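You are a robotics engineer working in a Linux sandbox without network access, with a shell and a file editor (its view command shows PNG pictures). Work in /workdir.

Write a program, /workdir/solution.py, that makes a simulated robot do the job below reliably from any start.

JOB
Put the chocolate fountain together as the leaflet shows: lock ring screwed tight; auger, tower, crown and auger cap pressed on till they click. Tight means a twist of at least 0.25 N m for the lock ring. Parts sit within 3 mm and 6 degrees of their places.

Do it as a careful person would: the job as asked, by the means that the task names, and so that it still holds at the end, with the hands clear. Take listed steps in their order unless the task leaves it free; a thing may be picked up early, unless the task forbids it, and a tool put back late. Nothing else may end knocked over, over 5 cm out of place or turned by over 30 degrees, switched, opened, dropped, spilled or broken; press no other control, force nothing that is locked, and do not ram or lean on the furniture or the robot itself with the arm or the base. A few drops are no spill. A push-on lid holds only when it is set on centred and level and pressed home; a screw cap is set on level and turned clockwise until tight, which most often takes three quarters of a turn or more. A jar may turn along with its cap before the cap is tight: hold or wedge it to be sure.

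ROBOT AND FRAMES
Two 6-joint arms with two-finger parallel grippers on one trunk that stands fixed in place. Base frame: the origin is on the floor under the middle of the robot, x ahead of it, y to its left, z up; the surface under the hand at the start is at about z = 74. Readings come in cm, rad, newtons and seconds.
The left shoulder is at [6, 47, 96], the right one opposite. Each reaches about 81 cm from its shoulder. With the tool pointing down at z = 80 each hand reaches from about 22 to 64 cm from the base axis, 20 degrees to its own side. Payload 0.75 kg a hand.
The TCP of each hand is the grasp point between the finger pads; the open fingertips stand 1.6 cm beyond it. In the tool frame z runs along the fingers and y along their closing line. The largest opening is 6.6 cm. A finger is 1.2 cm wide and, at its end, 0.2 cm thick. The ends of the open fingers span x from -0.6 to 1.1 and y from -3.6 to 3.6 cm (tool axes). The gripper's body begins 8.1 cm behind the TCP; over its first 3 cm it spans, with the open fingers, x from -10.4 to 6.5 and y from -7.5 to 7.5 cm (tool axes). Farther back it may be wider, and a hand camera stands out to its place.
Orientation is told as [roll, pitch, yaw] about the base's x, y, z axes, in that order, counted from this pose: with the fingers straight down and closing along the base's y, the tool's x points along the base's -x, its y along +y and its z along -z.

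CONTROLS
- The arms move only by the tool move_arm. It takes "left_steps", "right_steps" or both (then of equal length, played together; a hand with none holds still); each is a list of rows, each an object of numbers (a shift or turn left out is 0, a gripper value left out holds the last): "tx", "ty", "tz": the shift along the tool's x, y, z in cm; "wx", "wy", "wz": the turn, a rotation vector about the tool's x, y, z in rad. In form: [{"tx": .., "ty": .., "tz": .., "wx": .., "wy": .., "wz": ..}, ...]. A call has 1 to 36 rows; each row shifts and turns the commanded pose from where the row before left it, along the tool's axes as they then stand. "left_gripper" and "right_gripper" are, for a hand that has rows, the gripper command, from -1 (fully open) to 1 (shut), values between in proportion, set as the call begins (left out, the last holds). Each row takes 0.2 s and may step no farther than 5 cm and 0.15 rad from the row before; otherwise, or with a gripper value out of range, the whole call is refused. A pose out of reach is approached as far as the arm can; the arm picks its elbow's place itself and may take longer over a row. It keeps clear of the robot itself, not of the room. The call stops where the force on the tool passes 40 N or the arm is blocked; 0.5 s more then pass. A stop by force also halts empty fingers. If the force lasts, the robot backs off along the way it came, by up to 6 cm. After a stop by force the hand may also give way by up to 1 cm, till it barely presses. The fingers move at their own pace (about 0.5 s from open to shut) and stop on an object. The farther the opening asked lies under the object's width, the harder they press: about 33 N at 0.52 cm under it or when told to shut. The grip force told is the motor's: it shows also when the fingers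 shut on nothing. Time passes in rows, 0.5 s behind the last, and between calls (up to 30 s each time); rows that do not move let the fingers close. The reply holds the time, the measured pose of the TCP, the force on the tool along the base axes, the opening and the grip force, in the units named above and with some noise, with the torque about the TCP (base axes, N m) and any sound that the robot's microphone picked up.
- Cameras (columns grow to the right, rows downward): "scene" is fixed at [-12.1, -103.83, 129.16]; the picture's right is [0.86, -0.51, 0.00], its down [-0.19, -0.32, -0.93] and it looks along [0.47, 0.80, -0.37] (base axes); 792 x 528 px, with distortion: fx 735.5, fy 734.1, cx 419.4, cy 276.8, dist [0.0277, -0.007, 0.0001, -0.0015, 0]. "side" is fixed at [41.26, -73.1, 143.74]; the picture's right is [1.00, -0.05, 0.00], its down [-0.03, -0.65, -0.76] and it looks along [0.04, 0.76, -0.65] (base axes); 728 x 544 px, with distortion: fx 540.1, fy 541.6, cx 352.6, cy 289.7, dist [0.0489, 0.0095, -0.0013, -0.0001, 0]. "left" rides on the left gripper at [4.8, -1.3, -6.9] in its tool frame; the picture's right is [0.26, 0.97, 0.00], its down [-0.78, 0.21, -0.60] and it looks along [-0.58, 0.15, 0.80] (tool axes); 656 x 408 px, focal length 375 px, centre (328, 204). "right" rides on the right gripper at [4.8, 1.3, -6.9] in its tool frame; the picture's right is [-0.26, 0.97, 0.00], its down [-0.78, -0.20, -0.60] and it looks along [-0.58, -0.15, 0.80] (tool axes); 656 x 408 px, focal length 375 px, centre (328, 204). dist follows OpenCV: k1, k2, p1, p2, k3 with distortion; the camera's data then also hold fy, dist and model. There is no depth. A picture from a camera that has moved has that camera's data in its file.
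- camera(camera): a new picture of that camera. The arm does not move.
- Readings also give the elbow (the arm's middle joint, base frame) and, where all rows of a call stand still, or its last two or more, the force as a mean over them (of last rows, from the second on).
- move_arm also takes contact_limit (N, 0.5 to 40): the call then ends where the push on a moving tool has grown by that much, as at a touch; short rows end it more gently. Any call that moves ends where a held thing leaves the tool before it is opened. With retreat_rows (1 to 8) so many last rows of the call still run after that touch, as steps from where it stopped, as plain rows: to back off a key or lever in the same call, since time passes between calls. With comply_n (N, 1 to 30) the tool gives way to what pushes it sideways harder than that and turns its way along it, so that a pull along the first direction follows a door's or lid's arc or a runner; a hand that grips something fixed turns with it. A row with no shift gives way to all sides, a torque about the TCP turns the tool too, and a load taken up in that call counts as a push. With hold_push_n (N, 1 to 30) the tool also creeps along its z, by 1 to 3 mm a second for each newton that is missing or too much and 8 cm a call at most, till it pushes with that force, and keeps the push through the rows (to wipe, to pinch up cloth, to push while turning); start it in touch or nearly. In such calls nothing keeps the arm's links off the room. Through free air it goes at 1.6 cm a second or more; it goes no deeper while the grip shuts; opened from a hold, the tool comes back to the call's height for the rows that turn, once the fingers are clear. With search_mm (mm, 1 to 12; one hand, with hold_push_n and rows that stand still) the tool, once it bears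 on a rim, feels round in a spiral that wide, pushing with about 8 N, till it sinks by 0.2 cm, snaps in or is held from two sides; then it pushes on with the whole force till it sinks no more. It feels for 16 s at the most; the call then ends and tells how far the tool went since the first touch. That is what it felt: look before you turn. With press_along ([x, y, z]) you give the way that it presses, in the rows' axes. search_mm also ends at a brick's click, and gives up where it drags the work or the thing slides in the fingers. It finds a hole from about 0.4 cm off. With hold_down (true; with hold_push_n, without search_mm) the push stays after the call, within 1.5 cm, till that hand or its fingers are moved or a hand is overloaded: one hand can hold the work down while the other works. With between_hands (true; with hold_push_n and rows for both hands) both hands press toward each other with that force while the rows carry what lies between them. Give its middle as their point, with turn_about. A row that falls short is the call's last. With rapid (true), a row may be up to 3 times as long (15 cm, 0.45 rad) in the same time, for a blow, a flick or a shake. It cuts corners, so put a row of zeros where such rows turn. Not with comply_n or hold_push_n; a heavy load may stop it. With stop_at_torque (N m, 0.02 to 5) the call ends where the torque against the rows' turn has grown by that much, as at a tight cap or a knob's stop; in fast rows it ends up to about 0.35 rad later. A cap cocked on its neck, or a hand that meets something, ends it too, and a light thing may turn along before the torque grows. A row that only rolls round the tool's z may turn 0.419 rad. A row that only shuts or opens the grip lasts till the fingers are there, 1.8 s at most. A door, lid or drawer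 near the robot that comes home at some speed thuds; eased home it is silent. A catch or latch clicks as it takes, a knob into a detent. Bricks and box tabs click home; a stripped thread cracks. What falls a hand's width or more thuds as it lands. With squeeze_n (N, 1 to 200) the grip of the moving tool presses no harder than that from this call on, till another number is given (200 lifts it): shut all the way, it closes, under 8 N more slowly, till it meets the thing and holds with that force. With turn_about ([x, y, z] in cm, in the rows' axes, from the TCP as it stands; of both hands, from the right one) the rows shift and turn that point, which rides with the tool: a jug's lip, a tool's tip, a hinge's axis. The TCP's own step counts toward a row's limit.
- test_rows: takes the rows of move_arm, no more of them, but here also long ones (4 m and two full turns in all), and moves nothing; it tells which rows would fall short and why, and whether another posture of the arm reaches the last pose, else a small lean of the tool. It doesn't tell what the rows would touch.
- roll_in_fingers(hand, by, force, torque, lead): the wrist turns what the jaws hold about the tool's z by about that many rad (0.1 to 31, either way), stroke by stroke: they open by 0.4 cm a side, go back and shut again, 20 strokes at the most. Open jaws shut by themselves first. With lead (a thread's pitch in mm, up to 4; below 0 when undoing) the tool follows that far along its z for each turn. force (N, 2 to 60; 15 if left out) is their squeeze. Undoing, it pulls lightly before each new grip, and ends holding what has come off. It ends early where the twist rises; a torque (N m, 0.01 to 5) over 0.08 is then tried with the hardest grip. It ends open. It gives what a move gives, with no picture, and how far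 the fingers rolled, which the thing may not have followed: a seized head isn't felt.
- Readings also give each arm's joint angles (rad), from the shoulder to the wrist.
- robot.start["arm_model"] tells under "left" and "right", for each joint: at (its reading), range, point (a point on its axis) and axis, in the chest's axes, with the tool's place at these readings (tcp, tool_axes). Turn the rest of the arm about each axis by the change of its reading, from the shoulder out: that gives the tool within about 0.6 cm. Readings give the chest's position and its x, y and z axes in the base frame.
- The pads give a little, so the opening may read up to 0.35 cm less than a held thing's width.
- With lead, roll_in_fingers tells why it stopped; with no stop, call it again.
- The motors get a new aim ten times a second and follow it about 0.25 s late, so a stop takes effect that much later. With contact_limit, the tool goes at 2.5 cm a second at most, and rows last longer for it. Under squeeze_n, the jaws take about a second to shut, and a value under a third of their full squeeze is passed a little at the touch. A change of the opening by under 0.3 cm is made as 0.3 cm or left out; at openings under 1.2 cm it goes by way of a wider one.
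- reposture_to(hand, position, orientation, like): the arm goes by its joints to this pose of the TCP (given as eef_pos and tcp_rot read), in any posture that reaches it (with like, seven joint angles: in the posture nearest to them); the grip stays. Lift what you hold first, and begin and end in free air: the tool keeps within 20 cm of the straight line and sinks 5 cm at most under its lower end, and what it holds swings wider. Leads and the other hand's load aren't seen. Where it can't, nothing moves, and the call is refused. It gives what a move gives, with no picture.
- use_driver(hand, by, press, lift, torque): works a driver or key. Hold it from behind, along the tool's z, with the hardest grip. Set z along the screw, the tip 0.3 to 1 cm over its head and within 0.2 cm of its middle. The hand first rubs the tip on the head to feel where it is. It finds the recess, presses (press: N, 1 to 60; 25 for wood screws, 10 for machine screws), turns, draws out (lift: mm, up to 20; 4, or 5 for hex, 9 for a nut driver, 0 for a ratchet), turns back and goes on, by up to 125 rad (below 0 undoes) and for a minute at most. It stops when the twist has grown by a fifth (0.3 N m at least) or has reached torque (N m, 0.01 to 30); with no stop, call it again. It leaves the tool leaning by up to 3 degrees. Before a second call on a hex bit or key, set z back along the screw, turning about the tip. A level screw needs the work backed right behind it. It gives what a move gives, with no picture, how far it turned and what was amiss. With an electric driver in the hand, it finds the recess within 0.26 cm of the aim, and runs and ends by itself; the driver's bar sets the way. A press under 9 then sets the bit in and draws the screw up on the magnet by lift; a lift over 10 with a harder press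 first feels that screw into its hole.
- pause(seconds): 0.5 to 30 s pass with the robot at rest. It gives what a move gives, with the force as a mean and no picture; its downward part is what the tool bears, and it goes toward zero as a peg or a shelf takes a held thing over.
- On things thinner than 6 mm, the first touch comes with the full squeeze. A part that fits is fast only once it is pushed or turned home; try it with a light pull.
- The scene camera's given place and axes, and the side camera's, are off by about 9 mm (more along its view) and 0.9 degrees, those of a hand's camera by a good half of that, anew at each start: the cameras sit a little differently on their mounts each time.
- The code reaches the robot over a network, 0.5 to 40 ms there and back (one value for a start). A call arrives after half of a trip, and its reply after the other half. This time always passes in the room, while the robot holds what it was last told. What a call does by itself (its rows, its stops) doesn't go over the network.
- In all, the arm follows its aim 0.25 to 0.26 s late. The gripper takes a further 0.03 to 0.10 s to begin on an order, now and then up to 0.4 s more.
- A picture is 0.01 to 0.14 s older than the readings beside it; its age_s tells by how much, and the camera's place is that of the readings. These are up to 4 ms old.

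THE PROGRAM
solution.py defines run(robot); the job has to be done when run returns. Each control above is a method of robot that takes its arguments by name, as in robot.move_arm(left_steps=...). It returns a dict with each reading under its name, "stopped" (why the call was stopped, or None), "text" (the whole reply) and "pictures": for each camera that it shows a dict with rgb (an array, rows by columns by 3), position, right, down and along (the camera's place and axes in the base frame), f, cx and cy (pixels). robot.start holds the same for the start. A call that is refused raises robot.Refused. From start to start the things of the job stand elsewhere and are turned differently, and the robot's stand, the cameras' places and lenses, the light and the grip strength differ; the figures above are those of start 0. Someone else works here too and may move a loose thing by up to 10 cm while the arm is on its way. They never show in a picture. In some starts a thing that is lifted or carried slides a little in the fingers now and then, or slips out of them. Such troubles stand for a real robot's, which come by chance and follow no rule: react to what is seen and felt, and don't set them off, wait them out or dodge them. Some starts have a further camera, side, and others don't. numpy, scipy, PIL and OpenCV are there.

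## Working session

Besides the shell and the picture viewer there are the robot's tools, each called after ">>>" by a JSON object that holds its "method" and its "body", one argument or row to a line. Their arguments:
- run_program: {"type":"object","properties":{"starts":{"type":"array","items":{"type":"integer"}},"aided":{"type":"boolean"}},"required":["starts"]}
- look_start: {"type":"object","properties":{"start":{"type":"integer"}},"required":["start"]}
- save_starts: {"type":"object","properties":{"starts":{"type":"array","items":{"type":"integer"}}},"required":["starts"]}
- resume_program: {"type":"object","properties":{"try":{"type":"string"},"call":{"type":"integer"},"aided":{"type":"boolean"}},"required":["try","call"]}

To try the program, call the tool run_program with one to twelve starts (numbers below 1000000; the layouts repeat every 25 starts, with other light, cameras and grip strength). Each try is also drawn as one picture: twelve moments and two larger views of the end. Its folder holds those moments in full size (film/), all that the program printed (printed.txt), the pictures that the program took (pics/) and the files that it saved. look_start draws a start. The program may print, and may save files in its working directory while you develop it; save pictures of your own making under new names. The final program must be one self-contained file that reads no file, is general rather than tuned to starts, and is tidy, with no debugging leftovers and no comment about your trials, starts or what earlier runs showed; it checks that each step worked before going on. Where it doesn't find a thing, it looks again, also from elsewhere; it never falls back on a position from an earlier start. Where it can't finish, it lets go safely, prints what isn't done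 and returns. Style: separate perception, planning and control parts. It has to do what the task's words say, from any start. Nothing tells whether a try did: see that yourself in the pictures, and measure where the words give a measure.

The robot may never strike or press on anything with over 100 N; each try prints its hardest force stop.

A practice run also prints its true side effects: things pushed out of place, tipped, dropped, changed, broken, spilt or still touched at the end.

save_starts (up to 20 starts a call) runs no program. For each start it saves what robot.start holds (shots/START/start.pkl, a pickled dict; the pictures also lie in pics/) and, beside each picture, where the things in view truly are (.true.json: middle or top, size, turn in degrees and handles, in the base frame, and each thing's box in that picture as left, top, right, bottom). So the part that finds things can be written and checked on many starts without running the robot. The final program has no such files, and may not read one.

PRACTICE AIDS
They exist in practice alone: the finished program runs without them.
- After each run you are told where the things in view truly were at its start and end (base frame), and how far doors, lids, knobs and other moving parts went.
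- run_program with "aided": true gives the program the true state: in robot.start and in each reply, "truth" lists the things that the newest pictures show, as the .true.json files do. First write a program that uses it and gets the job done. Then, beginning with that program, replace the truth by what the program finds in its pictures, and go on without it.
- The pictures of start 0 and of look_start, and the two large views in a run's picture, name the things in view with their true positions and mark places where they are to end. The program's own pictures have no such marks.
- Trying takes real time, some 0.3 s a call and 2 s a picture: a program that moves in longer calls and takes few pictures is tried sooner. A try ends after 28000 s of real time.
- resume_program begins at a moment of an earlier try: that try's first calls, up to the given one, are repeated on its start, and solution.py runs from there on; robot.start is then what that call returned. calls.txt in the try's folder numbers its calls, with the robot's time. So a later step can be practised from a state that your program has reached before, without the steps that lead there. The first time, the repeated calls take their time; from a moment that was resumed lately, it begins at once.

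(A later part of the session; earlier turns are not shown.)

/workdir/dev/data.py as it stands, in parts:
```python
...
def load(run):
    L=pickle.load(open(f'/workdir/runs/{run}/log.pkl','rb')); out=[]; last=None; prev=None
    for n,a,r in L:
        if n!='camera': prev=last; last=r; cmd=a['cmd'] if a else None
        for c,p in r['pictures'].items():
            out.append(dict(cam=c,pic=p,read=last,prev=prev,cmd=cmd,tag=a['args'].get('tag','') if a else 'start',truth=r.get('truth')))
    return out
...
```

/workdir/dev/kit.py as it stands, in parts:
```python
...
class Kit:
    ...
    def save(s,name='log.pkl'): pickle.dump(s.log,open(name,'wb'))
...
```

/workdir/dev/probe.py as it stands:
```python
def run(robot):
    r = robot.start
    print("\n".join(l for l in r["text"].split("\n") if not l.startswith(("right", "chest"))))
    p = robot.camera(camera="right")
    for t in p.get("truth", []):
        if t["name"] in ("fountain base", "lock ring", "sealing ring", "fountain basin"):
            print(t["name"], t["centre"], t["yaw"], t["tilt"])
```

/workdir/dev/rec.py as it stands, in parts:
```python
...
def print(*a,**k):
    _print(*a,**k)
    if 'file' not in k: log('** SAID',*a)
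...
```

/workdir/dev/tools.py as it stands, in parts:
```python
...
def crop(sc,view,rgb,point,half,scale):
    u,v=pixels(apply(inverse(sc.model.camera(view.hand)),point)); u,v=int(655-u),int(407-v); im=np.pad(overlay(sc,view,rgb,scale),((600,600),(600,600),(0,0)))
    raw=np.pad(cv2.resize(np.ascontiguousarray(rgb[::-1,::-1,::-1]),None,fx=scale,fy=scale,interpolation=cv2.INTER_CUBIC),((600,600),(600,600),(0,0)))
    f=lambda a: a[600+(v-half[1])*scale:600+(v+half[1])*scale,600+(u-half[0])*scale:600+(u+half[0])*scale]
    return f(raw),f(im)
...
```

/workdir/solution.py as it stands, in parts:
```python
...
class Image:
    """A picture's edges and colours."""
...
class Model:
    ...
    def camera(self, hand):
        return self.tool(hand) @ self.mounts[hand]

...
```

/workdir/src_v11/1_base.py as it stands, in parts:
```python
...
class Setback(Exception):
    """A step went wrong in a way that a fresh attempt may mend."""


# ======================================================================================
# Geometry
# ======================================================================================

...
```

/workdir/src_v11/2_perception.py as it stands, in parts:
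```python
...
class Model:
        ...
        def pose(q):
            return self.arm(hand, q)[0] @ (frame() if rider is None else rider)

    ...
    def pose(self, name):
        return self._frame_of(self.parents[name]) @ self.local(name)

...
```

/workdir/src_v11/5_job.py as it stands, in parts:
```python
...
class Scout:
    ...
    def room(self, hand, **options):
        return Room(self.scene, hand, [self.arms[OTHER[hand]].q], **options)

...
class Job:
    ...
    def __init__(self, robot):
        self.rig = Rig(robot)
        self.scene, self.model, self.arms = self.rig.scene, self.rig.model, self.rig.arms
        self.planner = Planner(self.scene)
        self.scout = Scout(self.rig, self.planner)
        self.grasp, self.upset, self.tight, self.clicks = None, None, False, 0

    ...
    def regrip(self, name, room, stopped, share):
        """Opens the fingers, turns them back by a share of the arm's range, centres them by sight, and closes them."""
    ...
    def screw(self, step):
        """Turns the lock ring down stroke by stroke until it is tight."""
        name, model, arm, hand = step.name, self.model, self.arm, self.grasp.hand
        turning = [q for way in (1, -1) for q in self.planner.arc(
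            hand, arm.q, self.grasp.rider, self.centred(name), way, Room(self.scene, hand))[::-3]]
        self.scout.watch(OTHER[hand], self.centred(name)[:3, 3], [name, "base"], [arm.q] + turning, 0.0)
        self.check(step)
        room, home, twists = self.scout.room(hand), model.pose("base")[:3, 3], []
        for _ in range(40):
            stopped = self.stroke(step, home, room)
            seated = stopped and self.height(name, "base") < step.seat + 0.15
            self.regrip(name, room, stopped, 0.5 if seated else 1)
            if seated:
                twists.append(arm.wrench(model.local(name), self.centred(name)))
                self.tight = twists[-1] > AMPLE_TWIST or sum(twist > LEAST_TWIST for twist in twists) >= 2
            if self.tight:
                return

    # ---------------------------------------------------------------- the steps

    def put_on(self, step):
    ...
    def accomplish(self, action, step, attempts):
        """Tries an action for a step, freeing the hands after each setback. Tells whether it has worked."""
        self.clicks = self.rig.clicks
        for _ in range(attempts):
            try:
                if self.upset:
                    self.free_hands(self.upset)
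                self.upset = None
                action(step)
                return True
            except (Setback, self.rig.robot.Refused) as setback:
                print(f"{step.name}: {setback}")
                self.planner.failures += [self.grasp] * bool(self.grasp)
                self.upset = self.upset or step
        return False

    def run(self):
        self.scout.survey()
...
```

>>> {"method": "resume_program", "body": {
  "try": "060_start92",
  "call": 172,
  "aided": true
}}

```text
start 92: the program ran to its end; ended at 185 s after 18 calls; force stops 0; side effects: cf lock is still touched; picture: runs/063_start92/film.png
truly, at the start (base frame, cm): fountain base middle [34.1, 8.0, 79.0], turned -10.0 degrees; fountain basin middle [36.8, 40.5, 76.0], turned -176.0 degrees; sealing ring middle [57.1, 30.1, 74.4], turned 104.0 degrees; large tier middle [39.1, -13.0, 75.8], turned 99.0 degrees; medium tier middle [52.7, 6.7, 75.5], turned 103.0 degrees; small tier middle [34.9, -29.1, 75.3], turned -113.0 degrees; lock ring middle [34.4, 24.3, 74.7], turned -76.0 degrees; auger middle [60.1, 43.4, 82.8], turned 54.0 degrees; fountain tower middle [52.1, -29.0, 76.2], turned -23.0 degrees; fountain crown middle [52.4, -14.3, 75.3], turned -93.0 degrees; auger cap middle [49.2, 43.8, 74.9], turned 102.0 degrees; auger block middle [60.1, 43.4, 74.9], turned -126.0 degrees; fountain leaflet middle [77.1, 0.2, 87.3], turned -75.0 degrees
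truly, at the end (base frame, cm): fountain base middle [34.1, 8.0, 79.0], turned -10.0 degrees; fountain basin middle [34.2, 8.1, 82.2], turned 162.0 degrees; sealing ring middle [34.2, 8.0, 81.0], turned 68.0 degrees; large tier middle [39.1, -13.0, 75.8], turned 99.0 degrees; medium tier middle [52.7, 6.7, 75.5], turned 103.0 degrees; small tier middle [34.9, -29.1, 75.3], turned -113.0 degrees; lock ring middle [34.1, 8.0, 82.6], turned 107.0 degrees; auger middle [60.1, 43.4, 82.8], turned 54.0 degrees; fountain tower middle [52.1, -29.0, 76.2], turned -23.0 degrees; fountain crown middle [52.4, -14.3, 75.3], turned -93.0 degrees; auger cap middle [49.2, 43.8, 74.9], turned 102.0 degrees; basket slat middle [43.5, -40.7, 76.4], turned 0.0 degrees; basket slat middle [43.5, -43.9, 76.4], turned 0.0 degrees; fountain leaflet middle [77.1, 0.2, 87.3], turned -75.0 degrees; slat block middle [43.5, -45.5, 74.9], turned -90.0 degrees; basket slat middle [43.5, -47.1, 76.4], turned 0.0 degrees
177.7 [33.82, 7.39, 84.06] [3.3, -4.7, 0.4] 0.09 None [('n base', 79.0, -10.0, 0), (' basin', 82.2, 162.0, 0), ('g ring', 81.0, 68.0, 0), ('k ring', 82.7, -113.0, 0)]
179.2 [33.67, 7.4, 84.03] [4.8, -7.7, 2.1] 0.07 None [('n base', 79.0, -10.0, 0), (' basin', 82.2, 162.0, 0), ('g ring', 81.0, 68.0, 0), ('k ring', 82.7, -142.0, 0)]
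180.7 [33.54, 7.5, 84.01] [4.5, -6.4, 0.3] 0.11 None [('n base', 79.0, -10.0, 0), (' basin', 82.2, 162.0, 0), ('g ring', 81.0, 68.0, 0), ('k ring', 82.7, -170.0, 0)]
182.1 [33.46, 7.65, 83.98] [4.3, -7.3, 1.3] 0.1 None [('n base', 79.0, -10.0, 0), (' basin', 82.2, 162.0, 0), ('g ring', 81.0, 68.0, 0), ('k ring', 82.6, 162.0, 0)]
183.5 [33.46, 7.81, 83.96] [3.0, -3.1, -0.2] 0.09 None [('n base', 79.0, -10.0, 0), (' basin', 82.2, 162.0, 0), ('g ring', 81.0, 68.0, 0), ('k ring', 82.6, 135.0, 0)]
184.9 [33.55, 7.97, 83.96] [6.3, -8.1, -0.2] 0.06 None [('n base', 79.0, -10.0, 0), (' basin', 82.2, 162.0, 0), ('g ring', 81.0, 68.0, 0), ('k ring', 82.6, 107.0, 0)]
```

```bash
cd /workdir; cp dev/probe.py solution.py; sed -i 's/^    p = robot.camera(camera="right")/    robot.camera(camera="side"); p = robot.camera(camera="right")/' solution.py
```

```text
(no output)
```

>>> {"method": "resume_program", "body": {
  "try": "060_start92",
  "call": 173,
  "aided": true
}}

```text
start 92: the program ran to its end; ended at 184 s after 2 calls; force stops 0; side effects: cf lock is still touched; picture: runs/064_start92/film.png
truly, at the start (base frame, cm): fountain base middle [34.1, 8.0, 79.0], turned -10.0 degrees; fountain basin middle [36.8, 40.5, 76.0], turned -176.0 degrees; sealing ring middle [57.1, 30.1, 74.4], turned 104.0 degrees; large tier middle [39.1, -13.0, 75.8], turned 99.0 degrees; medium tier middle [52.7, 6.7, 75.5], turned 103.0 degrees; small tier middle [34.9, -29.1, 75.3], turned -113.0 degrees; lock ring middle [34.4, 24.3, 74.7], turned -76.0 degrees; auger middle [60.1, 43.4, 82.8], turned 54.0 degrees; fountain tower middle [52.1, -29.0, 76.2], turned -23.0 degrees; fountain crown middle [52.4, -14.3, 75.3], turned -93.0 degrees; auger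 cap middle [49.2, 43.8, 74.9], turned 102.0 degrees; auger block middle [60.1, 43.4, 74.9], turned -126.0 degrees; fountain leaflet middle [77.1, 0.2, 87.3], turned -75.0 degrees
truly, at the end (base frame, cm): fountain base middle [34.1, 8.0, 79.0], turned -10.0 degrees; fountain basin middle [34.2, 8.0, 82.2], turned 162.0 degrees; sealing ring middle [34.2, 8.0, 81.0], turned 68.0 degrees; large tier middle [39.1, -13.0, 75.8], turned 99.0 degrees; medium tier middle [52.7, 6.7, 75.5], turned 103.0 degrees; small tier middle [34.9, -29.1, 75.3], turned -113.0 degrees; lock ring middle [34.1, 8.0, 82.6], turned 106.0 degrees; auger middle [60.1, 43.4, 82.8], turned 54.0 degrees; fountain tower middle [52.1, -29.0, 76.2], turned -23.0 degrees; fountain crown middle [52.4, -14.3, 75.3], turned -93.0 degrees; auger cap middle [49.2, 43.8, 74.9], turned 102.0 degrees; basket slat middle [43.5, -40.7, 76.4], turned 0.0 degrees; basket slat middle [43.5, -43.9, 76.4], turned 0.0 degrees; fountain leaflet middle [77.1, 0.2, 87.3], turned -75.0 degrees; slat block middle [43.5, -45.5, 74.9], turned -90.0 degrees; basket slat middle [43.5, -47.1, 76.4], turned 0.0 degrees
t: 183.7
left_eef_pos: [33.55, 7.93, 83.93]
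left_tcp_rot: [0.06, 0.016, 2.452]
left_contact_force: [3.4, -5.5, 1.8]
left_wrist_torque: [0.31, -0.17, 0.08]
left_width: 4.83
left_finger_force: 30.3
left_joint angles: [0.934, 0.557, 0.0, 1.517, 0.061, 1.038, -2.929]
left_elbow: [18.42, 30.2, 118.29]
left joints allow a turn about the tool's z of: [0.0, -5.934]
fountain base [34.1, 8.0, 79.0] -10.0 0
fountain basin [34.2, 8.0, 82.2] 162.0 0
sealing ring [34.2, 8.0, 81.0] 68.0 0
lock ring [34.1, 8.0, 82.6] 106.0 0
```

```bash
cd /workdir; cp dev/final_v11.py solution.py; ls runs/064_start92/pics runs/063_start92/pics
```

```text
runs/063_start92/pics:
197_right.json
197_right.png
198_scene.json
198_scene.png
200_right.json
200_right.png
201_scene.json
201_scene.png
203_right.json
203_right.png
204_scene.json
204_scene.png
206_right.json
206_right.png
207_scene.json
207_scene.png
209_right.json
209_right.png
210_scene.json
210_scene.png
212_right.json
212_right.png
213_scene.json
213_scene.png

runs/064_start92/pics:
197_side.json
197_side.png
198_right.json
198_right.png
```

```bash
cd /workdir; cp dev/probe.py solution.py; sed -i 's/^    p = robot.camera(camera="right")/    robot.camera(camera="side"); p = robot.camera(camera="right")/' solution.py
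```

```text
(no output)
```

>>> {"method": "resume_program", "body": {
  "try": "060_start92",
  "call": 174,
  "aided": true
}}

```text
start 92: the program ran to its end; ended at 185 s after 2 calls; force stops 0; side effects: cf lock is still touched; picture: runs/065_start92/film.png
truly, at the start (base frame, cm): fountain base middle [34.1, 8.0, 79.0], turned -10.0 degrees; fountain basin middle [36.8, 40.5, 76.0], turned -176.0 degrees; sealing ring middle [57.1, 30.1, 74.4], turned 104.0 degrees; large tier middle [39.1, -13.0, 75.8], turned 99.0 degrees; medium tier middle [52.7, 6.7, 75.5], turned 103.0 degrees; small tier middle [34.9, -29.1, 75.3], turned -113.0 degrees; lock ring middle [34.4, 24.3, 74.7], turned -76.0 degrees; auger middle [60.1, 43.4, 82.8], turned 54.0 degrees; fountain tower middle [52.1, -29.0, 76.2], turned -23.0 degrees; fountain crown middle [52.4, -14.3, 75.3], turned -93.0 degrees; auger cap middle [49.2, 43.8, 74.9], turned 102.0 degrees; auger block middle [60.1, 43.4, 74.9], turned -126.0 degrees; fountain leaflet middle [77.1, 0.2, 87.3], turned -75.0 degrees
truly, at the end (base frame, cm): fountain base middle [34.1, 8.2, 79.0], turned -40.0 degrees; fountain basin middle [34.3, 8.4, 83.0], turned 127.0 degrees; sealing ring middle [34.0, 8.3, 81.2], turned 29.0 degrees; large tier middle [39.1, -13.0, 75.8], turned 99.0 degrees; medium tier middle [52.7, 6.7, 75.5], turned 103.0 degrees; small tier middle [34.9, -29.1, 75.3], turned -113.0 degrees; lock ring middle [34.1, 8.1, 82.8], turned 102.0 degrees; auger middle [60.1, 43.4, 82.8], turned 54.0 degrees; fountain tower middle [52.1, -29.0, 76.2], turned -23.0 degrees; fountain crown middle [52.4, -14.3, 75.3], turned -93.0 degrees; auger cap middle [49.2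, 43.8, 74.9], turned 102.0 degrees; basket slat middle [43.5, -40.7, 76.4], turned 0.0 degrees; basket slat middle [43.5, -43.9, 76.4], turned 0.0 degrees; fountain leaflet middle [77.1, 0.2, 87.3], turned -75.0 degrees; slat block middle [43.5, -45.5, 74.9], turned -90.0 degrees; basket slat middle [43.5, -47.1, 76.4], turned 0.0 degrees
t: 184.9
left_eef_pos: [33.54, 8.11, 83.79]
left_tcp_rot: [0.058, 0.014, 2.454]
left_contact_force: [-3.1, 4.0, -0.2]
left_wrist_torque: [0.19, -0.44, 0.15]
left_width: 4.83
left_finger_force: 30.5
left_joint angles: [0.932, 0.555, 0.0, 1.525, 0.061, 1.033, -2.929]
left_elbow: [18.42, 30.2, 118.39]
left joints allow a turn about the tool's z of: [0.0, -5.934]
fountain base [34.1, 8.2, 79.0] -40.0 1
fountain basin [34.3, 8.4, 83.0] 127.0 9
sealing ring [34.0, 8.3, 81.2] 29.0 16
lock ring [34.1, 8.1, 82.8] 102.0 3
```

```bash
cd /workdir; cp dev/final_v11.py solution.py
```

```text
(no output)
```

```bash
cd /workdir; python - <<'E'
import pickle
L=pickle.load(open('runs/058_start67/log.pkl','rb'))
i=[i for i,(n,k,r) in enumerate(L) if 'stop_at_torque' in k][0]
c=L[i+1][1]; print(c)
open('solution.py','w').write('''
C=%r
def run(robot):
    rows=C["left_steps"]
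    def show(tag,r):
        p=robot.camera(camera="right")
        print(tag,r["t"],r["left_eef_pos"],r["left_contact_force"],[(t["centre"][2],t["yaw"],t["tilt"]) for t in p["truth"] if t["name"] in ("fountain base","lock ring","sealing ring","fountain basin")],r["text"].partition("heard")[2])
    for s in (1,1,1.2,1.4):
        show("up %%s"%%s,robot.move_arm(left_steps=[{k:s*v for k,v in r.items()} for r in rows]))
        show("down",robot.move_arm(left_steps=[{k:-s*v for k,v in r.items()} for r in rows[::-1]]))
'''%c)
E
```

```text
{'left_steps': [{'tx': 0.08801760495825005, 'ty': 0.03269948302284139, 'tz': -0.0190329092545075, 'wx': 0.000470395472082068, 'wy': 0.002387699577415015, 'wz': -0.0009978772293027952}, {'tx': 0.08797941763929866, 'ty': 0.032908522443304694, 'tz': -0.018977852666105247, 'wx': 0.0004638444465131617, 'wy': 0.0023863122669140415, 'wz': -0.000998971895217103}, {'tx': 0.08788734913622374, 'ty': 0.0331069005178116, 'tz': -0.018920292258890203, 'wx': 0.00045716070501387434, 'wy': 0.002388017267054234, 'wz': -0.0010002080593574183}]}
```

>>> {"method": "resume_program", "body": {
  "try": "060_start92",
  "call": 173,
  "aided": true
}}

```text
start 92: the program ran to its end; ended at 193 s after 16 calls; force stops 0; side effects: cf lock is still touched; picture: runs/066_start92/film.png
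truly, at the start (base frame, cm): fountain base middle [34.1, 8.0, 79.0], turned -10.0 degrees; fountain basin middle [36.8, 40.5, 76.0], turned -176.0 degrees; sealing ring middle [57.1, 30.1, 74.4], turned 104.0 degrees; large tier middle [39.1, -13.0, 75.8], turned 99.0 degrees; medium tier middle [52.7, 6.7, 75.5], turned 103.0 degrees; small tier middle [34.9, -29.1, 75.3], turned -113.0 degrees; lock ring middle [34.4, 24.3, 74.7], turned -76.0 degrees; auger middle [60.1, 43.4, 82.8], turned 54.0 degrees; fountain tower middle [52.1, -29.0, 76.2], turned -23.0 degrees; fountain crown middle [52.4, -14.3, 75.3], turned -93.0 degrees; auger cap middle [49.2, 43.8, 74.9], turned 102.0 degrees; auger block middle [60.1, 43.4, 74.9], turned -126.0 degrees; fountain leaflet middle [77.1, 0.2, 87.3], turned -75.0 degrees
truly, at the end (base frame, cm): fountain base middle [34.1, 8.0, 79.0], turned -10.0 degrees; fountain basin middle [34.2, 8.0, 82.2], turned 162.0 degrees; sealing ring middle [34.2, 8.0, 81.0], turned 68.0 degrees; large tier middle [39.1, -13.0, 75.8], turned 99.0 degrees; medium tier middle [52.7, 6.7, 75.5], turned 103.0 degrees; small tier middle [34.9, -29.1, 75.3], turned -113.0 degrees; lock ring middle [34.1, 8.0, 82.6], turned 106.0 degrees; auger middle [60.1, 43.4, 82.8], turned 54.0 degrees; fountain tower middle [52.1, -29.0, 76.2], turned -23.0 degrees; fountain crown middle [52.4, -14.3, 75.3], turned -93.0 degrees; auger cap middle [49.2, 43.8, 74.9], turned 102.0 degrees; basket slat middle [43.5, -40.7, 76.4], turned 0.0 degrees; basket slat middle [43.5, -43.9, 76.4], turned 0.0 degrees; fountain leaflet middle [77.1, 0.2, 87.3], turned -75.0 degrees; slat block middle [43.5, -45.5, 74.9], turned -90.0 degrees; basket slat middle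 [43.5, -47.1, 76.4], turned 0.0 degrees
up 1 184.9 [33.55, 7.94, 83.93] [-2.0, 1.0, 1.8] [(79.0, -10.0, 0), (82.2, 162.0, 0), (81.0, 68.0, 0), (82.6, 106.0, 0)] 
down 186.0 [33.55, 7.94, 83.93] [-1.0, -0.2, 0.8] [(79.0, -10.0, 0), (82.2, 162.0, 0), (81.0, 68.0, 0), (82.6, 106.0, 0)] 
up 1 187.2 [33.54, 7.94, 83.93] [-4.0, 4.0, -0.5] [(79.0, -10.0, 0), (82.2, 162.0, 0), (81.0, 68.0, 0), (82.6, 106.0, 0)] 
down 188.4 [33.54, 7.94, 83.93] [-1.2, 0.0, 0.1] [(79.0, -10.0, 0), (82.2, 162.0, 0), (81.0, 68.0, 0), (82.6, 106.0, 0)] 
up 1.2 189.6 [33.55, 7.93, 83.93] [-1.3, 0.8, -0.2] [(79.0, -10.0, 0), (82.2, 162.0, 0), (81.0, 68.0, 0), (82.6, 106.0, 0)] 
down 190.8 [33.54, 7.94, 83.93] [0.0, -0.3, -0.3] [(79.0, -10.0, 0), (82.2, 162.0, 0), (81.0, 68.0, 0), (82.6, 106.0, 0)] 
up 1.4 191.9 [33.54, 7.94, 83.93] [-4.9, 5.0, -0.2] [(79.0, -10.0, 0), (82.2, 162.0, 0), (81.0, 68.0, 0), (82.6, 106.0, 0)] 
down 193.1 [33.54, 7.94, 83.93] [0.2, -0.1, 1.4] [(79.0, -10.0, 0), (82.2, 162.0, 0), (81.0, 68.0, 0), (82.6, 106.0, 0)]
```

```bash
cd /workdir; cp dev/final_v11.py solution.py; sed -n 1,75p src/3_planning.py
```

```text
# ======================================================================================
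# Planning
# ======================================================================================

@dataclass(frozen=True)
class Hold:
    """Where the pads take a part: how high, how wide it is there, how deep, and how far beside its axis.

    risk is a cost for holds in which the part may swing or slip.
    """
    height: float
    width: float
    depth: float
    aside: float = 0.0
    risk: float = 0.0

    def tool(self, tilt):
        """The tool's pose in the part's frame."""
        return frame([0, self.aside, self.height], leaning(0, tilt)) @ frame([-0.32, 0, self.depth - FINGERTIP])

    @property
    def opening(self):
        return min(self.width + 2.0, OPENING)


class Prod(Hold):
    """Where the fingertips, a width apart, bear on a part from above."""

    def tool(self, tilt):
        return frame([self.depth * tilt, 0, self.height], leaning(0, tilt)) @ frame([-0.8, 0, -FINGERTIP])

    @property
    def opening(self):
        return self.width


@dataclass(frozen=True)
class Step:
    """A step of the leaflet.

    gates are the tight spots on the way down, as (part, height on it).
    shifting holds serve only to move the part about the table.
    """
    name: str
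    finish: str
    gates: tuple
    host: str
    seat: float
    holds: tuple
    tilts: tuple
    shut: float = 0.0
    prod: Prod = None
    shifting: tuple = ()

    @property
    def grip(self):
        """The least width of the part between the pads."""
        return self.shut or min(hold.width for hold in self.holds)


STEPS = [
    Step("basin", "rest", (("base", 8.72),), "base", 6.17,
         (Hold(3.4, 0.27, 0.6, 8.665), Hold(3.4, 0.27, 0.6, -8.665)), (0, 10, 20, 30)),
    Step("sealing ring", "rest", (("base", 8.72),), "base", 6.58,
         (Hold(0.5, 4.4, 0.35),), (0, 8, 16, 24, 30), shut=3.85),
    Step("lock ring", "screw", (("base", 8.72),), "base", 7.38,
         (Hold(0.9, 4.92, 0.5),), (0, 8, 16, 24, 30, 35)),
    Step("auger", "click", (("base", 10.0),), "base", 8.6,
         (Hold(15.5, 0.76, 0.6),), (15, 30, 45, 60, 75, 90)),
    Step("tower", "click", (("auger", 14.3), ("base", 10.0)), "base", 8.8,
         (Hold(5.7, 4.16, 1.2), Hold(6.6, 4.16, 1.2, risk=0.5), Hold(8.5, 3.52, 1.2, risk=4)),
         (45, 55, 65, 75, 90, 105, -60, -75, -90), shifting=(Hold(2.8, 4.84, 1.2, risk=3),)),
    Step("large tier", "rest", (("tower", 5.41),), "tower", 1.96,
```

```bash
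cd /workdir; python - <<'E'
import pickle
L=pickle.load(open('runs/058_start67/log.pkl','rb'))
c=[k for n,k,r in L if 'stop_at_torque' in k][0]
open('solution.py','w').write('''
C=%r
def run(robot):
    rows=C["left_steps"]
    def show(tag,r):
        p=robot.camera(camera="right")
        print(tag,r["t"],r["left_eef_pos"],r["left_wrist_torque"][2],r["stopped"],[(t["name"][-6:],t["centre"][2],t["yaw"],t["tilt"]) for t in p["truth"] if t["name"] in ("fountain base","lock ring","sealing ring","fountain basin")],r["text"].partition("heard")[2])
    back=[{k:-v for k,v in r.items()} for r in rows[:0:-1]]
    show("back1",robot.move_arm(left_steps=back[:10],stop_at_torque=0.4))
    show("back2",robot.move_arm(left_steps=back[10:]+[{"wz":-0.12}]*5,stop_at_torque=0.4))
    show("lift",robot.move_arm(left_steps=[{"tz":-0.4}]*12))
    robot.camera(camera="side"); robot.camera(camera="left")
'''%c)
E
for f in runs/04[1279]_*/log.txt runs/05[1238]_*/log.txt; do sed -n '/== screw/,/FIXED lock/p' $f | awk '/stopped in row/{s=1} /> lock ring mid/{ if(s){match($0,/mid\([^)]*\)/); split(substr($0,RSTART+4,RLENGTH-5),a," "); printf "S%s ",a[3]}; s=0} /WRENCH/{printf "W%.2f ",$2}'; echo -n "| "; done
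```

```text
S7.36 W0.62 | S7.37 W0.82 | S7.36 W0.56 | S7.42 W0.50 | S7.37 W0.64 | S7.38 W0.82 | S7.38 W0.56 | S7.39 W0.70 | S7.40 W0.62 | S7.37 W0.57 | S7.38 W0.62 | S7.38 W0.58 | S7.37 W0.71 | S7.36 W0.61 | S7.36 W0.51 | S7.38 W0.65 | S7.37 W0.55 | S7.36 W0.50 | | S7.37 W0.58 | S7.38 W0.72 | S7.38 W0.53 | S7.36 W0.54 | W0.17 S7.38 W0.48 S7.37 W0.55 | S7.38 W0.58 | S7.38 W0.53 | S7.37 W0.61 | S7.36 W0.72 | S7.38 W0.48 S7.37 W0.54 | S7.37 W0.65 | S7.37 W0.58 | S7.37 W0.64 | S7.39 W0.68 | S7.36 W0.57 | S7.34 W0.76 | S7.37 W0.55 | S7.37 W0.53 | S7.37 W0.58 | 
```

>>> {"method": "resume_program", "body": {
  "try": "060_start92",
  "call": 174,
  "aided": true
}}

```text
start 92: the program ran to its end; ended at 197 s after 8 calls; force stops 0; side effects: cf lock is still touched; picture: runs/067_start92/film.png
truly, at the start (base frame, cm): fountain base middle [34.1, 8.0, 79.0], turned -10.0 degrees; fountain basin middle [36.8, 40.5, 76.0], turned -176.0 degrees; sealing ring middle [57.1, 30.1, 74.4], turned 104.0 degrees; large tier middle [39.1, -13.0, 75.8], turned 99.0 degrees; medium tier middle [52.7, 6.7, 75.5], turned 103.0 degrees; small tier middle [34.9, -29.1, 75.3], turned -113.0 degrees; lock ring middle [34.4, 24.3, 74.7], turned -76.0 degrees; auger middle [60.1, 43.4, 82.8], turned 54.0 degrees; fountain tower middle [52.1, -29.0, 76.2], turned -23.0 degrees; fountain crown middle [52.4, -14.3, 75.3], turned -93.0 degrees; auger cap middle [49.2, 43.8, 74.9], turned 102.0 degrees; auger block middle [60.1, 43.4, 74.9], turned -126.0 degrees; fountain leaflet middle [77.1, 0.2, 87.3], turned -75.0 degrees
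truly, at the end (base frame, cm): fountain base middle [33.3, 8.9, 80.1], turned 151.0 degrees; fountain basin middle [33.3, 8.3, 84.1], turned -42.0 degrees; sealing ring middle [33.6, 8.6, 82.3], turned -139.0 degrees; large tier middle [39.1, -13.0, 75.8], turned 99.0 degrees; medium tier middle [52.7, 6.7, 75.5], turned 103.0 degrees; small tier middle [34.9, -29.1, 75.3], turned -113.0 degrees; lock ring middle [33.4, 8.7, 83.8], turned -65.0 degrees; auger middle [60.1, 43.4, 82.8], turned 54.0 degrees; fountain tower middle [52.1, -29.0, 76.2], turned -23.0 degrees; fountain crown middle [52.4, -14.3, 75.3], turned -93.0 degrees; auger cap middle [49.2, 43.8, 74.9], turned 102.0 degrees; basket slat middle [43.5, -40.7, 76.4], turned 0.0 degrees; basket slat middle [43.5, -43.9, 76.4], turned 0.0 degrees; fountain leaflet middle [77.1, 0.2, 87.3], turned -75.0 degrees; slat block middle [43.5, -45.5, 74.9], turned -90.0 degrees; basket slat middle [43.5, -47.1, 76.4], turned 0.0 degrees
back1 189.8 [33.51, 8.13, 83.73] -0.41 None [('n base', 79.0, 24.0, 0), (' basin', 83.0, -169.0, 9), ('g ring', 81.1, 95.0, 15), ('k ring', 82.7, 169.0, 3)] 
back2 194.0 [33.03, 6.81, 83.77] -0.38 None [('n base', 79.0, 149.0, 0), (' basin', 83.0, -44.0, 9), ('g ring', 81.1, -141.0, 15), ('k ring', 82.7, -66.0, 3)] 
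lift 197.0 [33.37, 8.07, 84.89] 0.04 None [('n base', 80.1, 151.0, 4), (' basin', 84.1, -42.0, 13), ('g ring', 82.3, -139.0, 12), ('k ring', 83.8, -65.0, 1)]
```

```bash
cd /workdir; cp dev/final_v11.py solution.py; python - <<'E'
from PIL import Image, ImageDraw
import glob
fs=sorted(glob.glob('runs/067_start92/pics/*.png')); print(fs)
out=Image.new('RGB',(1312,816))
for k,f in enumerate(fs[1:5]):
    im=Image.open(f).convert('RGB')
    if 'side' in f: im=im.crop((200,150,400,275)).resize((656,408),Image.LANCZOS)
    out.paste(im,((k%2)*656,(k//2)*408))
out.save('/tmp/b92.png')
E
```

```text
['runs/067_start92/pics/200_right.png', 'runs/067_start92/pics/202_right.png', 'runs/067_start92/pics/205_right.png', 'runs/067_start92/pics/206_side.png', 'runs/067_start92/pics/207_left.png']
```

View /tmp/b92.png

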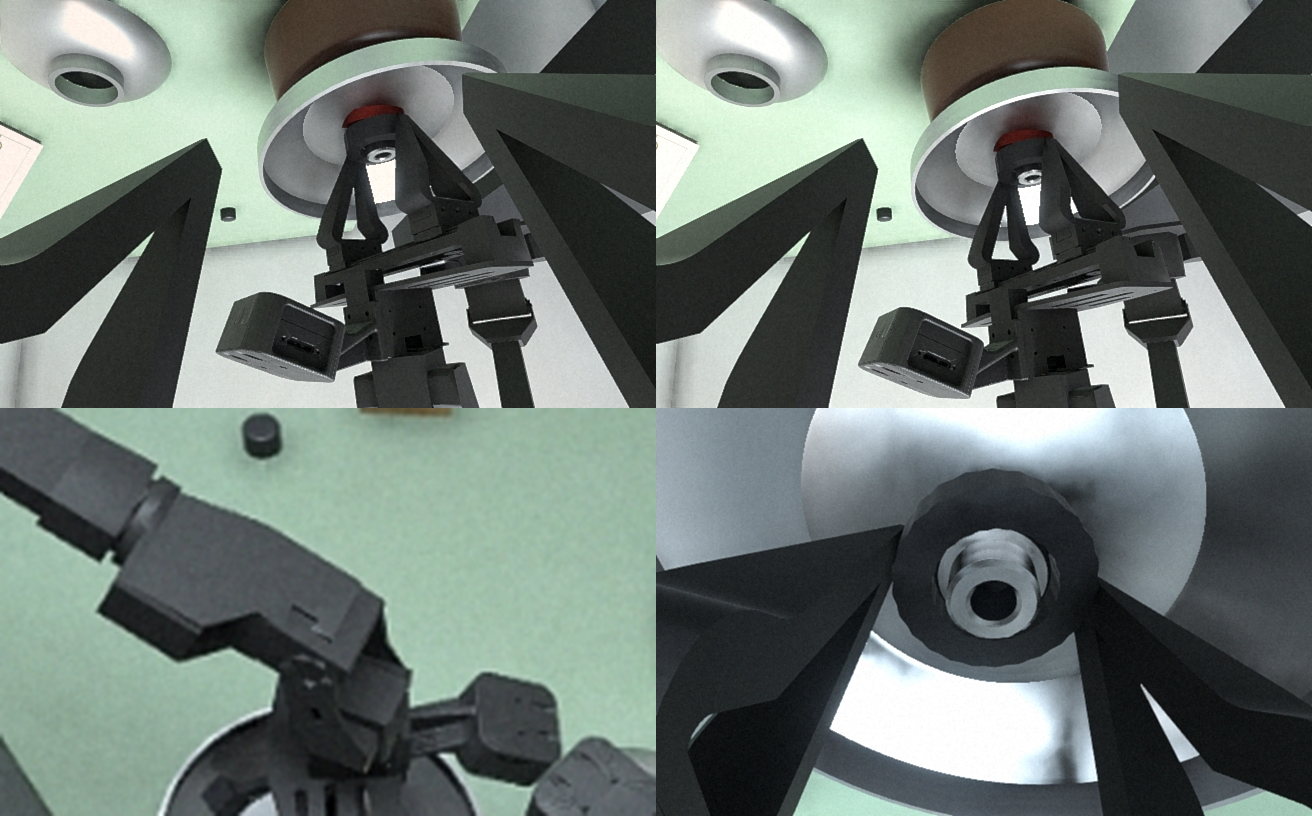

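```bash
cd /workdir; python - <<'E'
def sub(p,a,b):
    s=open(p).read(); assert s.count(a)==1,a; open(p,'w').write(s.replace(a,b))
sub('src/1_base.py','''    """A step went wrong in a way that a fresh attempt may mend."""
''','''    """A step went wrong in a way that a fresh attempt may mend."""


class Impasse(Setback):
    """A step went wrong in a way that a fresh attempt would only make worse."""
''')
J='src/5_job.py'
sub(J,'''"""Turns the lock ring down stroke by stroke until it is tight."""''','''"""Turns the lock ring down stroke by stroke until it is tight. A ring that jams is not forced."""''')
sub(J,'''        room, home, twists = self.scout.room(hand), model.pose("base")[:3, 3], []
        for _ in range(40):
''','''        room, home, twists = self.scout.room(hand), model.pose("base")[:3, 3], []
        for _ in range(60):
''')
sub(J,'''step.seat + 0.15
            self.regrip(''','''step.seat + 0.15
            self.jams = self.jams + 1 if stopped and not seated else 0
            if self.jams == 3:
                raise Impasse(f"the {name} is jammed above its seat")
            self.regrip(''')
sub(J,'''            if self.tight:
                return

''','''            if self.tight:
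                return
        raise Impasse(f"the {name} turns without getting tight")

''')
sub(J,'''self.grasp, self.upset, self.tight, self.clicks = None, None, False, 0''','''self.grasp, self.upset, self.tight, self.jams, self.clicks = None, None, False, 0, 0''')
sub(J,'''                self.upset = self.upset or step
''','''                self.upset = self.upset or step
                if isinstance(setback, Impasse):
                    break
''')
from PIL import Image, ImageDraw
import glob
out=Image.new('RGB',(1620,810))
for r,run in enumerate(('102','103')):
  fs=sorted(glob.glob(f'runs/060_start{run}/film/*.png'))
  print([f.split('/')[-1] for f in fs])
fs=sorted(glob.glob(f'runs/060_start102/film/*.png'))
Image.open(fs[0]).save('/tmp/f102.png')
E
sed -n 120,290p runs/060_start102/calls.txt | awk '{printf "%s:%s%s ",$1,$2,substr($4,1,1)}'
```

```text
['00_0s.png', '01_23s.png', '02_80s.png', '03_105s.png', '04_136s.png', '05_172s.png', '06_226s.png', '07_288s.png', '08_359s.png', '09_443s.png', '10_580s.png', '11_683s.png']
['00_0s.png', '01_23s.png', '02_72s.png', '03_101s.png', '04_126s.png', '05_158s.png', '06_198s.png', '07_254s.png', '08_314s.png', '09_413s.png', '10_511s.png', '11_618s.png']
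120:121.7c 121:121.9c 122:123.1m 123:124.6m 124:124.7c 125:124.8c 126:128.9r 127:129.6m 128:130.8r 129:132.2r 130:132.2c 131:133.6m 132:133.6c 133:134.4m 134:135.6m 135:135.6c 136:136.4m 137:137.8m 138:139.3m 139:139.3c 140:141.0r 141:142.2r 142:142.2c 143:142.4c 144:144.9r 145:144.9c 146:145.1c 147:146.2m 148:146.2c 149:146.3c 150:148.6r 151:149.6r 152:149.6c 153:149.8c 154:151.0m 155:151.0c 156:151.2c 157:151.3c 158:152.2m 159:153.5m 160:153.5c 161:153.7c 162:155.2m 163:157.0m 164:157.0c 165:157.1c 166:160.8r 167:160.8c 168:162.1m 169:162.1c 170:163.4m 171:163.4c 172:164.3m 173:165.7m 174:168.1r 175:168.1c 176:168.3c 177:169.4m 178:172.0m 179:173.1m 180:173.1c 181:173.3c 182:174.4m 183:179.0m 184:179.0c 185:179.8m 186:180.5m 187:181.2m 188:182.1m 189:183.5m 190:184.5m 191:192.6m 192:193.8m 193:193.8c 194:194.0c 195:195.1m 196:199.7m 197:199.7c 198:200.6m 199:201.5m 200:202.2m 201:203.0m 202:204.4m 203:205.4m 204:213.9m 205:215.0m 206:215.0c 207:215.2c 208:216.2m 209:220.8m 210:220.8c 211:221.7m 212:222.4m 213:223.1m 214:224.6m 215:225.6m 216:230.4m 217:231.6m 218:231.6c 219:231.8c 220:232.8m 221:237.4m 222:237.4c 223:238.2m 224:238.9m 225:239.7m 226:240.4m 227:241.8m 228:242.8m 229:250.1m 230:251.4m 231:251.4c 232:251.6c 233:252.7m 234:257.2m 235:257.2c 236:258.1m 237:258.8m 238:260.2m 239:261.3m 240:269.0m 241:270.1m 242:270.2c 243:270.4c 244:271.5m 245:276.1m 246:276.1c 247:276.9m 248:277.8m 249:278.7m 250:279.4m 251:280.9m 252:281.9m 253:288.4m 254:289.5m 255:289.5c 256:289.7c 257:290.7m 258:295.3m 259:295.3c 260:296.2m 261:296.9m 262:297.6m 263:299.0m 264:300.0m 265:305.4m 266:306.5m 267:306.5c 268:306.7c 269:307.8m 270:312.1m 271:312.1c 272:313.1m 273:313.8m 274:314.5m 275:316.0m 276:316.9m 277:318.5m 278:319.6m 279:319.6c 280:319.8c 281:320.9m 282:321.6r 283:322.9m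 284:323.0c 285:323.8m 286:325.2m 287:326.1m 288:326.9m 289:327.6m 290:328.8m 
```

```bash
cd /workdir; python - <<'E'
from PIL import Image, ImageDraw
import glob
run='060_start102'
fs=sorted([f for f in glob.glob(f'runs/{run}/pics/*.png') if not f.split('/')[-1].startswith('000')],key=lambda f:int(f.split('/')[-1].split('_')[0]))
calls=[l.split() for l in open(f'runs/{run}/calls.txt') if 'camera' in l]
m={int(c[0]):f for c,f in zip(calls,fs)}
sel=[176,181,194,207,219,232,243,256,268,280]+[c for c in m if c>290 and 'right' in m[c]][:1]
out=Image.new('RGB',(1640,1020))
for k,n in enumerate(sel):
    im=Image.open(m[n]).convert('RGB').crop((150,0,560,340))
    d=ImageDraw.Draw(im); d.text((5,5),f'call {n} '+m[n].split('/')[-1],fill='yellow')
    out.paste(im,((k%4)*410,(k//4)*340))
out.save('/tmp/r102.png')
E
```

```text
(no output)
```

View /tmp/r102.png

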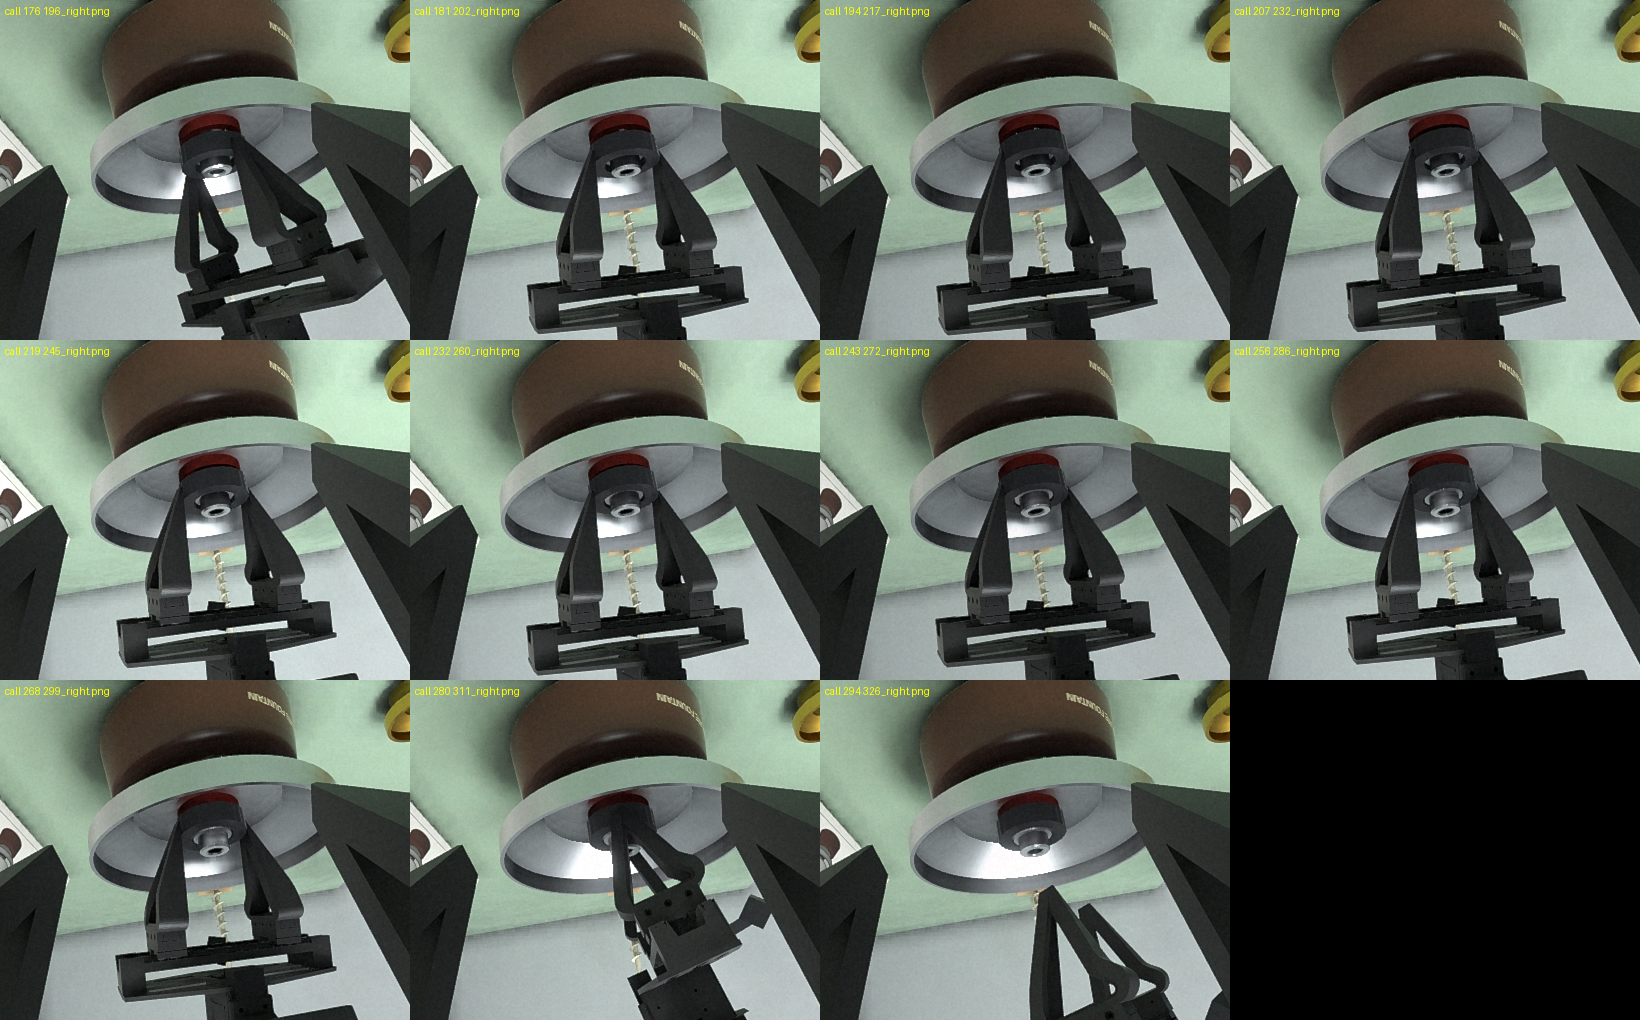

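```bash
cd /workdir/dev; ls; cat build.py; cat upto_ring.py; python build.py; cp ../solution.py final_v12.py; diff final_v11.py final_v12.py; cd ..; python -c "import solution; print('ok')"; wc -l solution.py
```

```text
_sol.py
a1.py
a2.py
a3.py
a4.py
a5.py
base_creep41.png
basemove.py
bench.py
bench_new.pkl
bench_old.pkl
build.py
bundle.py
capv.py
carry.py
colstat.py
cover.py
d1.py
d2.py
d3.py
d4.py
d5.py
d6.py
d7.py
d8.py
d9.py
data.py
drop.py
e1.py
e2.py
e3.py
e4.py
e5.py
ed.py
err.py
final_v10.py
final_v11.py
final_v9.py
fingerfit.py
fingers.pkl
g1.py
g2.py
g3.py
g4.py
g5.py
h1.py
h2.py
h3.py
h4.py
h5.py
h6.py
h7.py
inv.py
inv2.py
inv3.py
inv4.py
j1.py
j2.py
j3.py
j4.py
j5.py
kin1.py
kin2.py
kit.py
moves.pkl
off.py
ov0.png
ov1.png
ov2.py
ov3.py
overview.py
p1.py
p2.py
pics.py
piv.py
probe.py
re1.txt
re_a.pkl
re_a_p1_p2_roll_play_soft.pkl
re_a_roll1_roll_rplay_soft.pkl
rec.py
refilter.py
refilter2.py
replay.py
res.sh
resume.py
s1.py
scr.py
sheet.py
show.sh
stress.py
strokes.py
strokes2.py
sum.sh
t1.py
t2.py
t3.py
t4.py
t5.py
t6.py
t_route.py
t_str.py
tools.py
upto_ring.py
v.png
v2.png
v3.png
variants.py
vis.py
wr.py
x1.py
x2.py
x3.py
x4.py
y1.py
y2.py
y3.py
y4.py
import glob,sys
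def build(extra=()):
    s=''.join(open(f).read() for f in sorted(glob.glob('/workdir/src/*.py')))
    return s+''.join('\n\n'+open(f).read() for f in extra)
if __name__=='__main__':
    open('/workdir/solution.py','w').write(build(sys.argv[1:]))
_acc=Job.accomplish
Job.accomplish=lambda s,action,step,n: _acc(s,action,step,n) if n<10 or step.name in ("basin","sealing ring","lock ring") else False
34a35,38
> class Impasse(Setback):
>     """A step went wrong in a way that a fresh attempt would only make worse."""
> 
> 
1989c1993
<         self.grasp, self.upset, self.tight, self.clicks = None, None, False, 0
---
>         self.grasp, self.upset, self.tight, self.jams, self.clicks = None, None, False, 0, 0
2261c2265
<         """Turns the lock ring down stroke by stroke until it is tight."""
---
>         """Turns the lock ring down stroke by stroke until it is tight. A ring that jams is not forced."""
2268c2272
<         for _ in range(40):
---
>         for _ in range(60):
2270a2275,2277
>             self.jams = self.jams + 1 if stopped and not seated else 0
>             if self.jams == 3:
>                 raise Impasse(f"the {name} is jammed above its seat")
2276a2284
>         raise Impasse(f"the {name} turns without getting tight")
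2368a2377,2378
>                 if isinstance(setback, Impasse):
>                     break
ok
2394 solution.py
```

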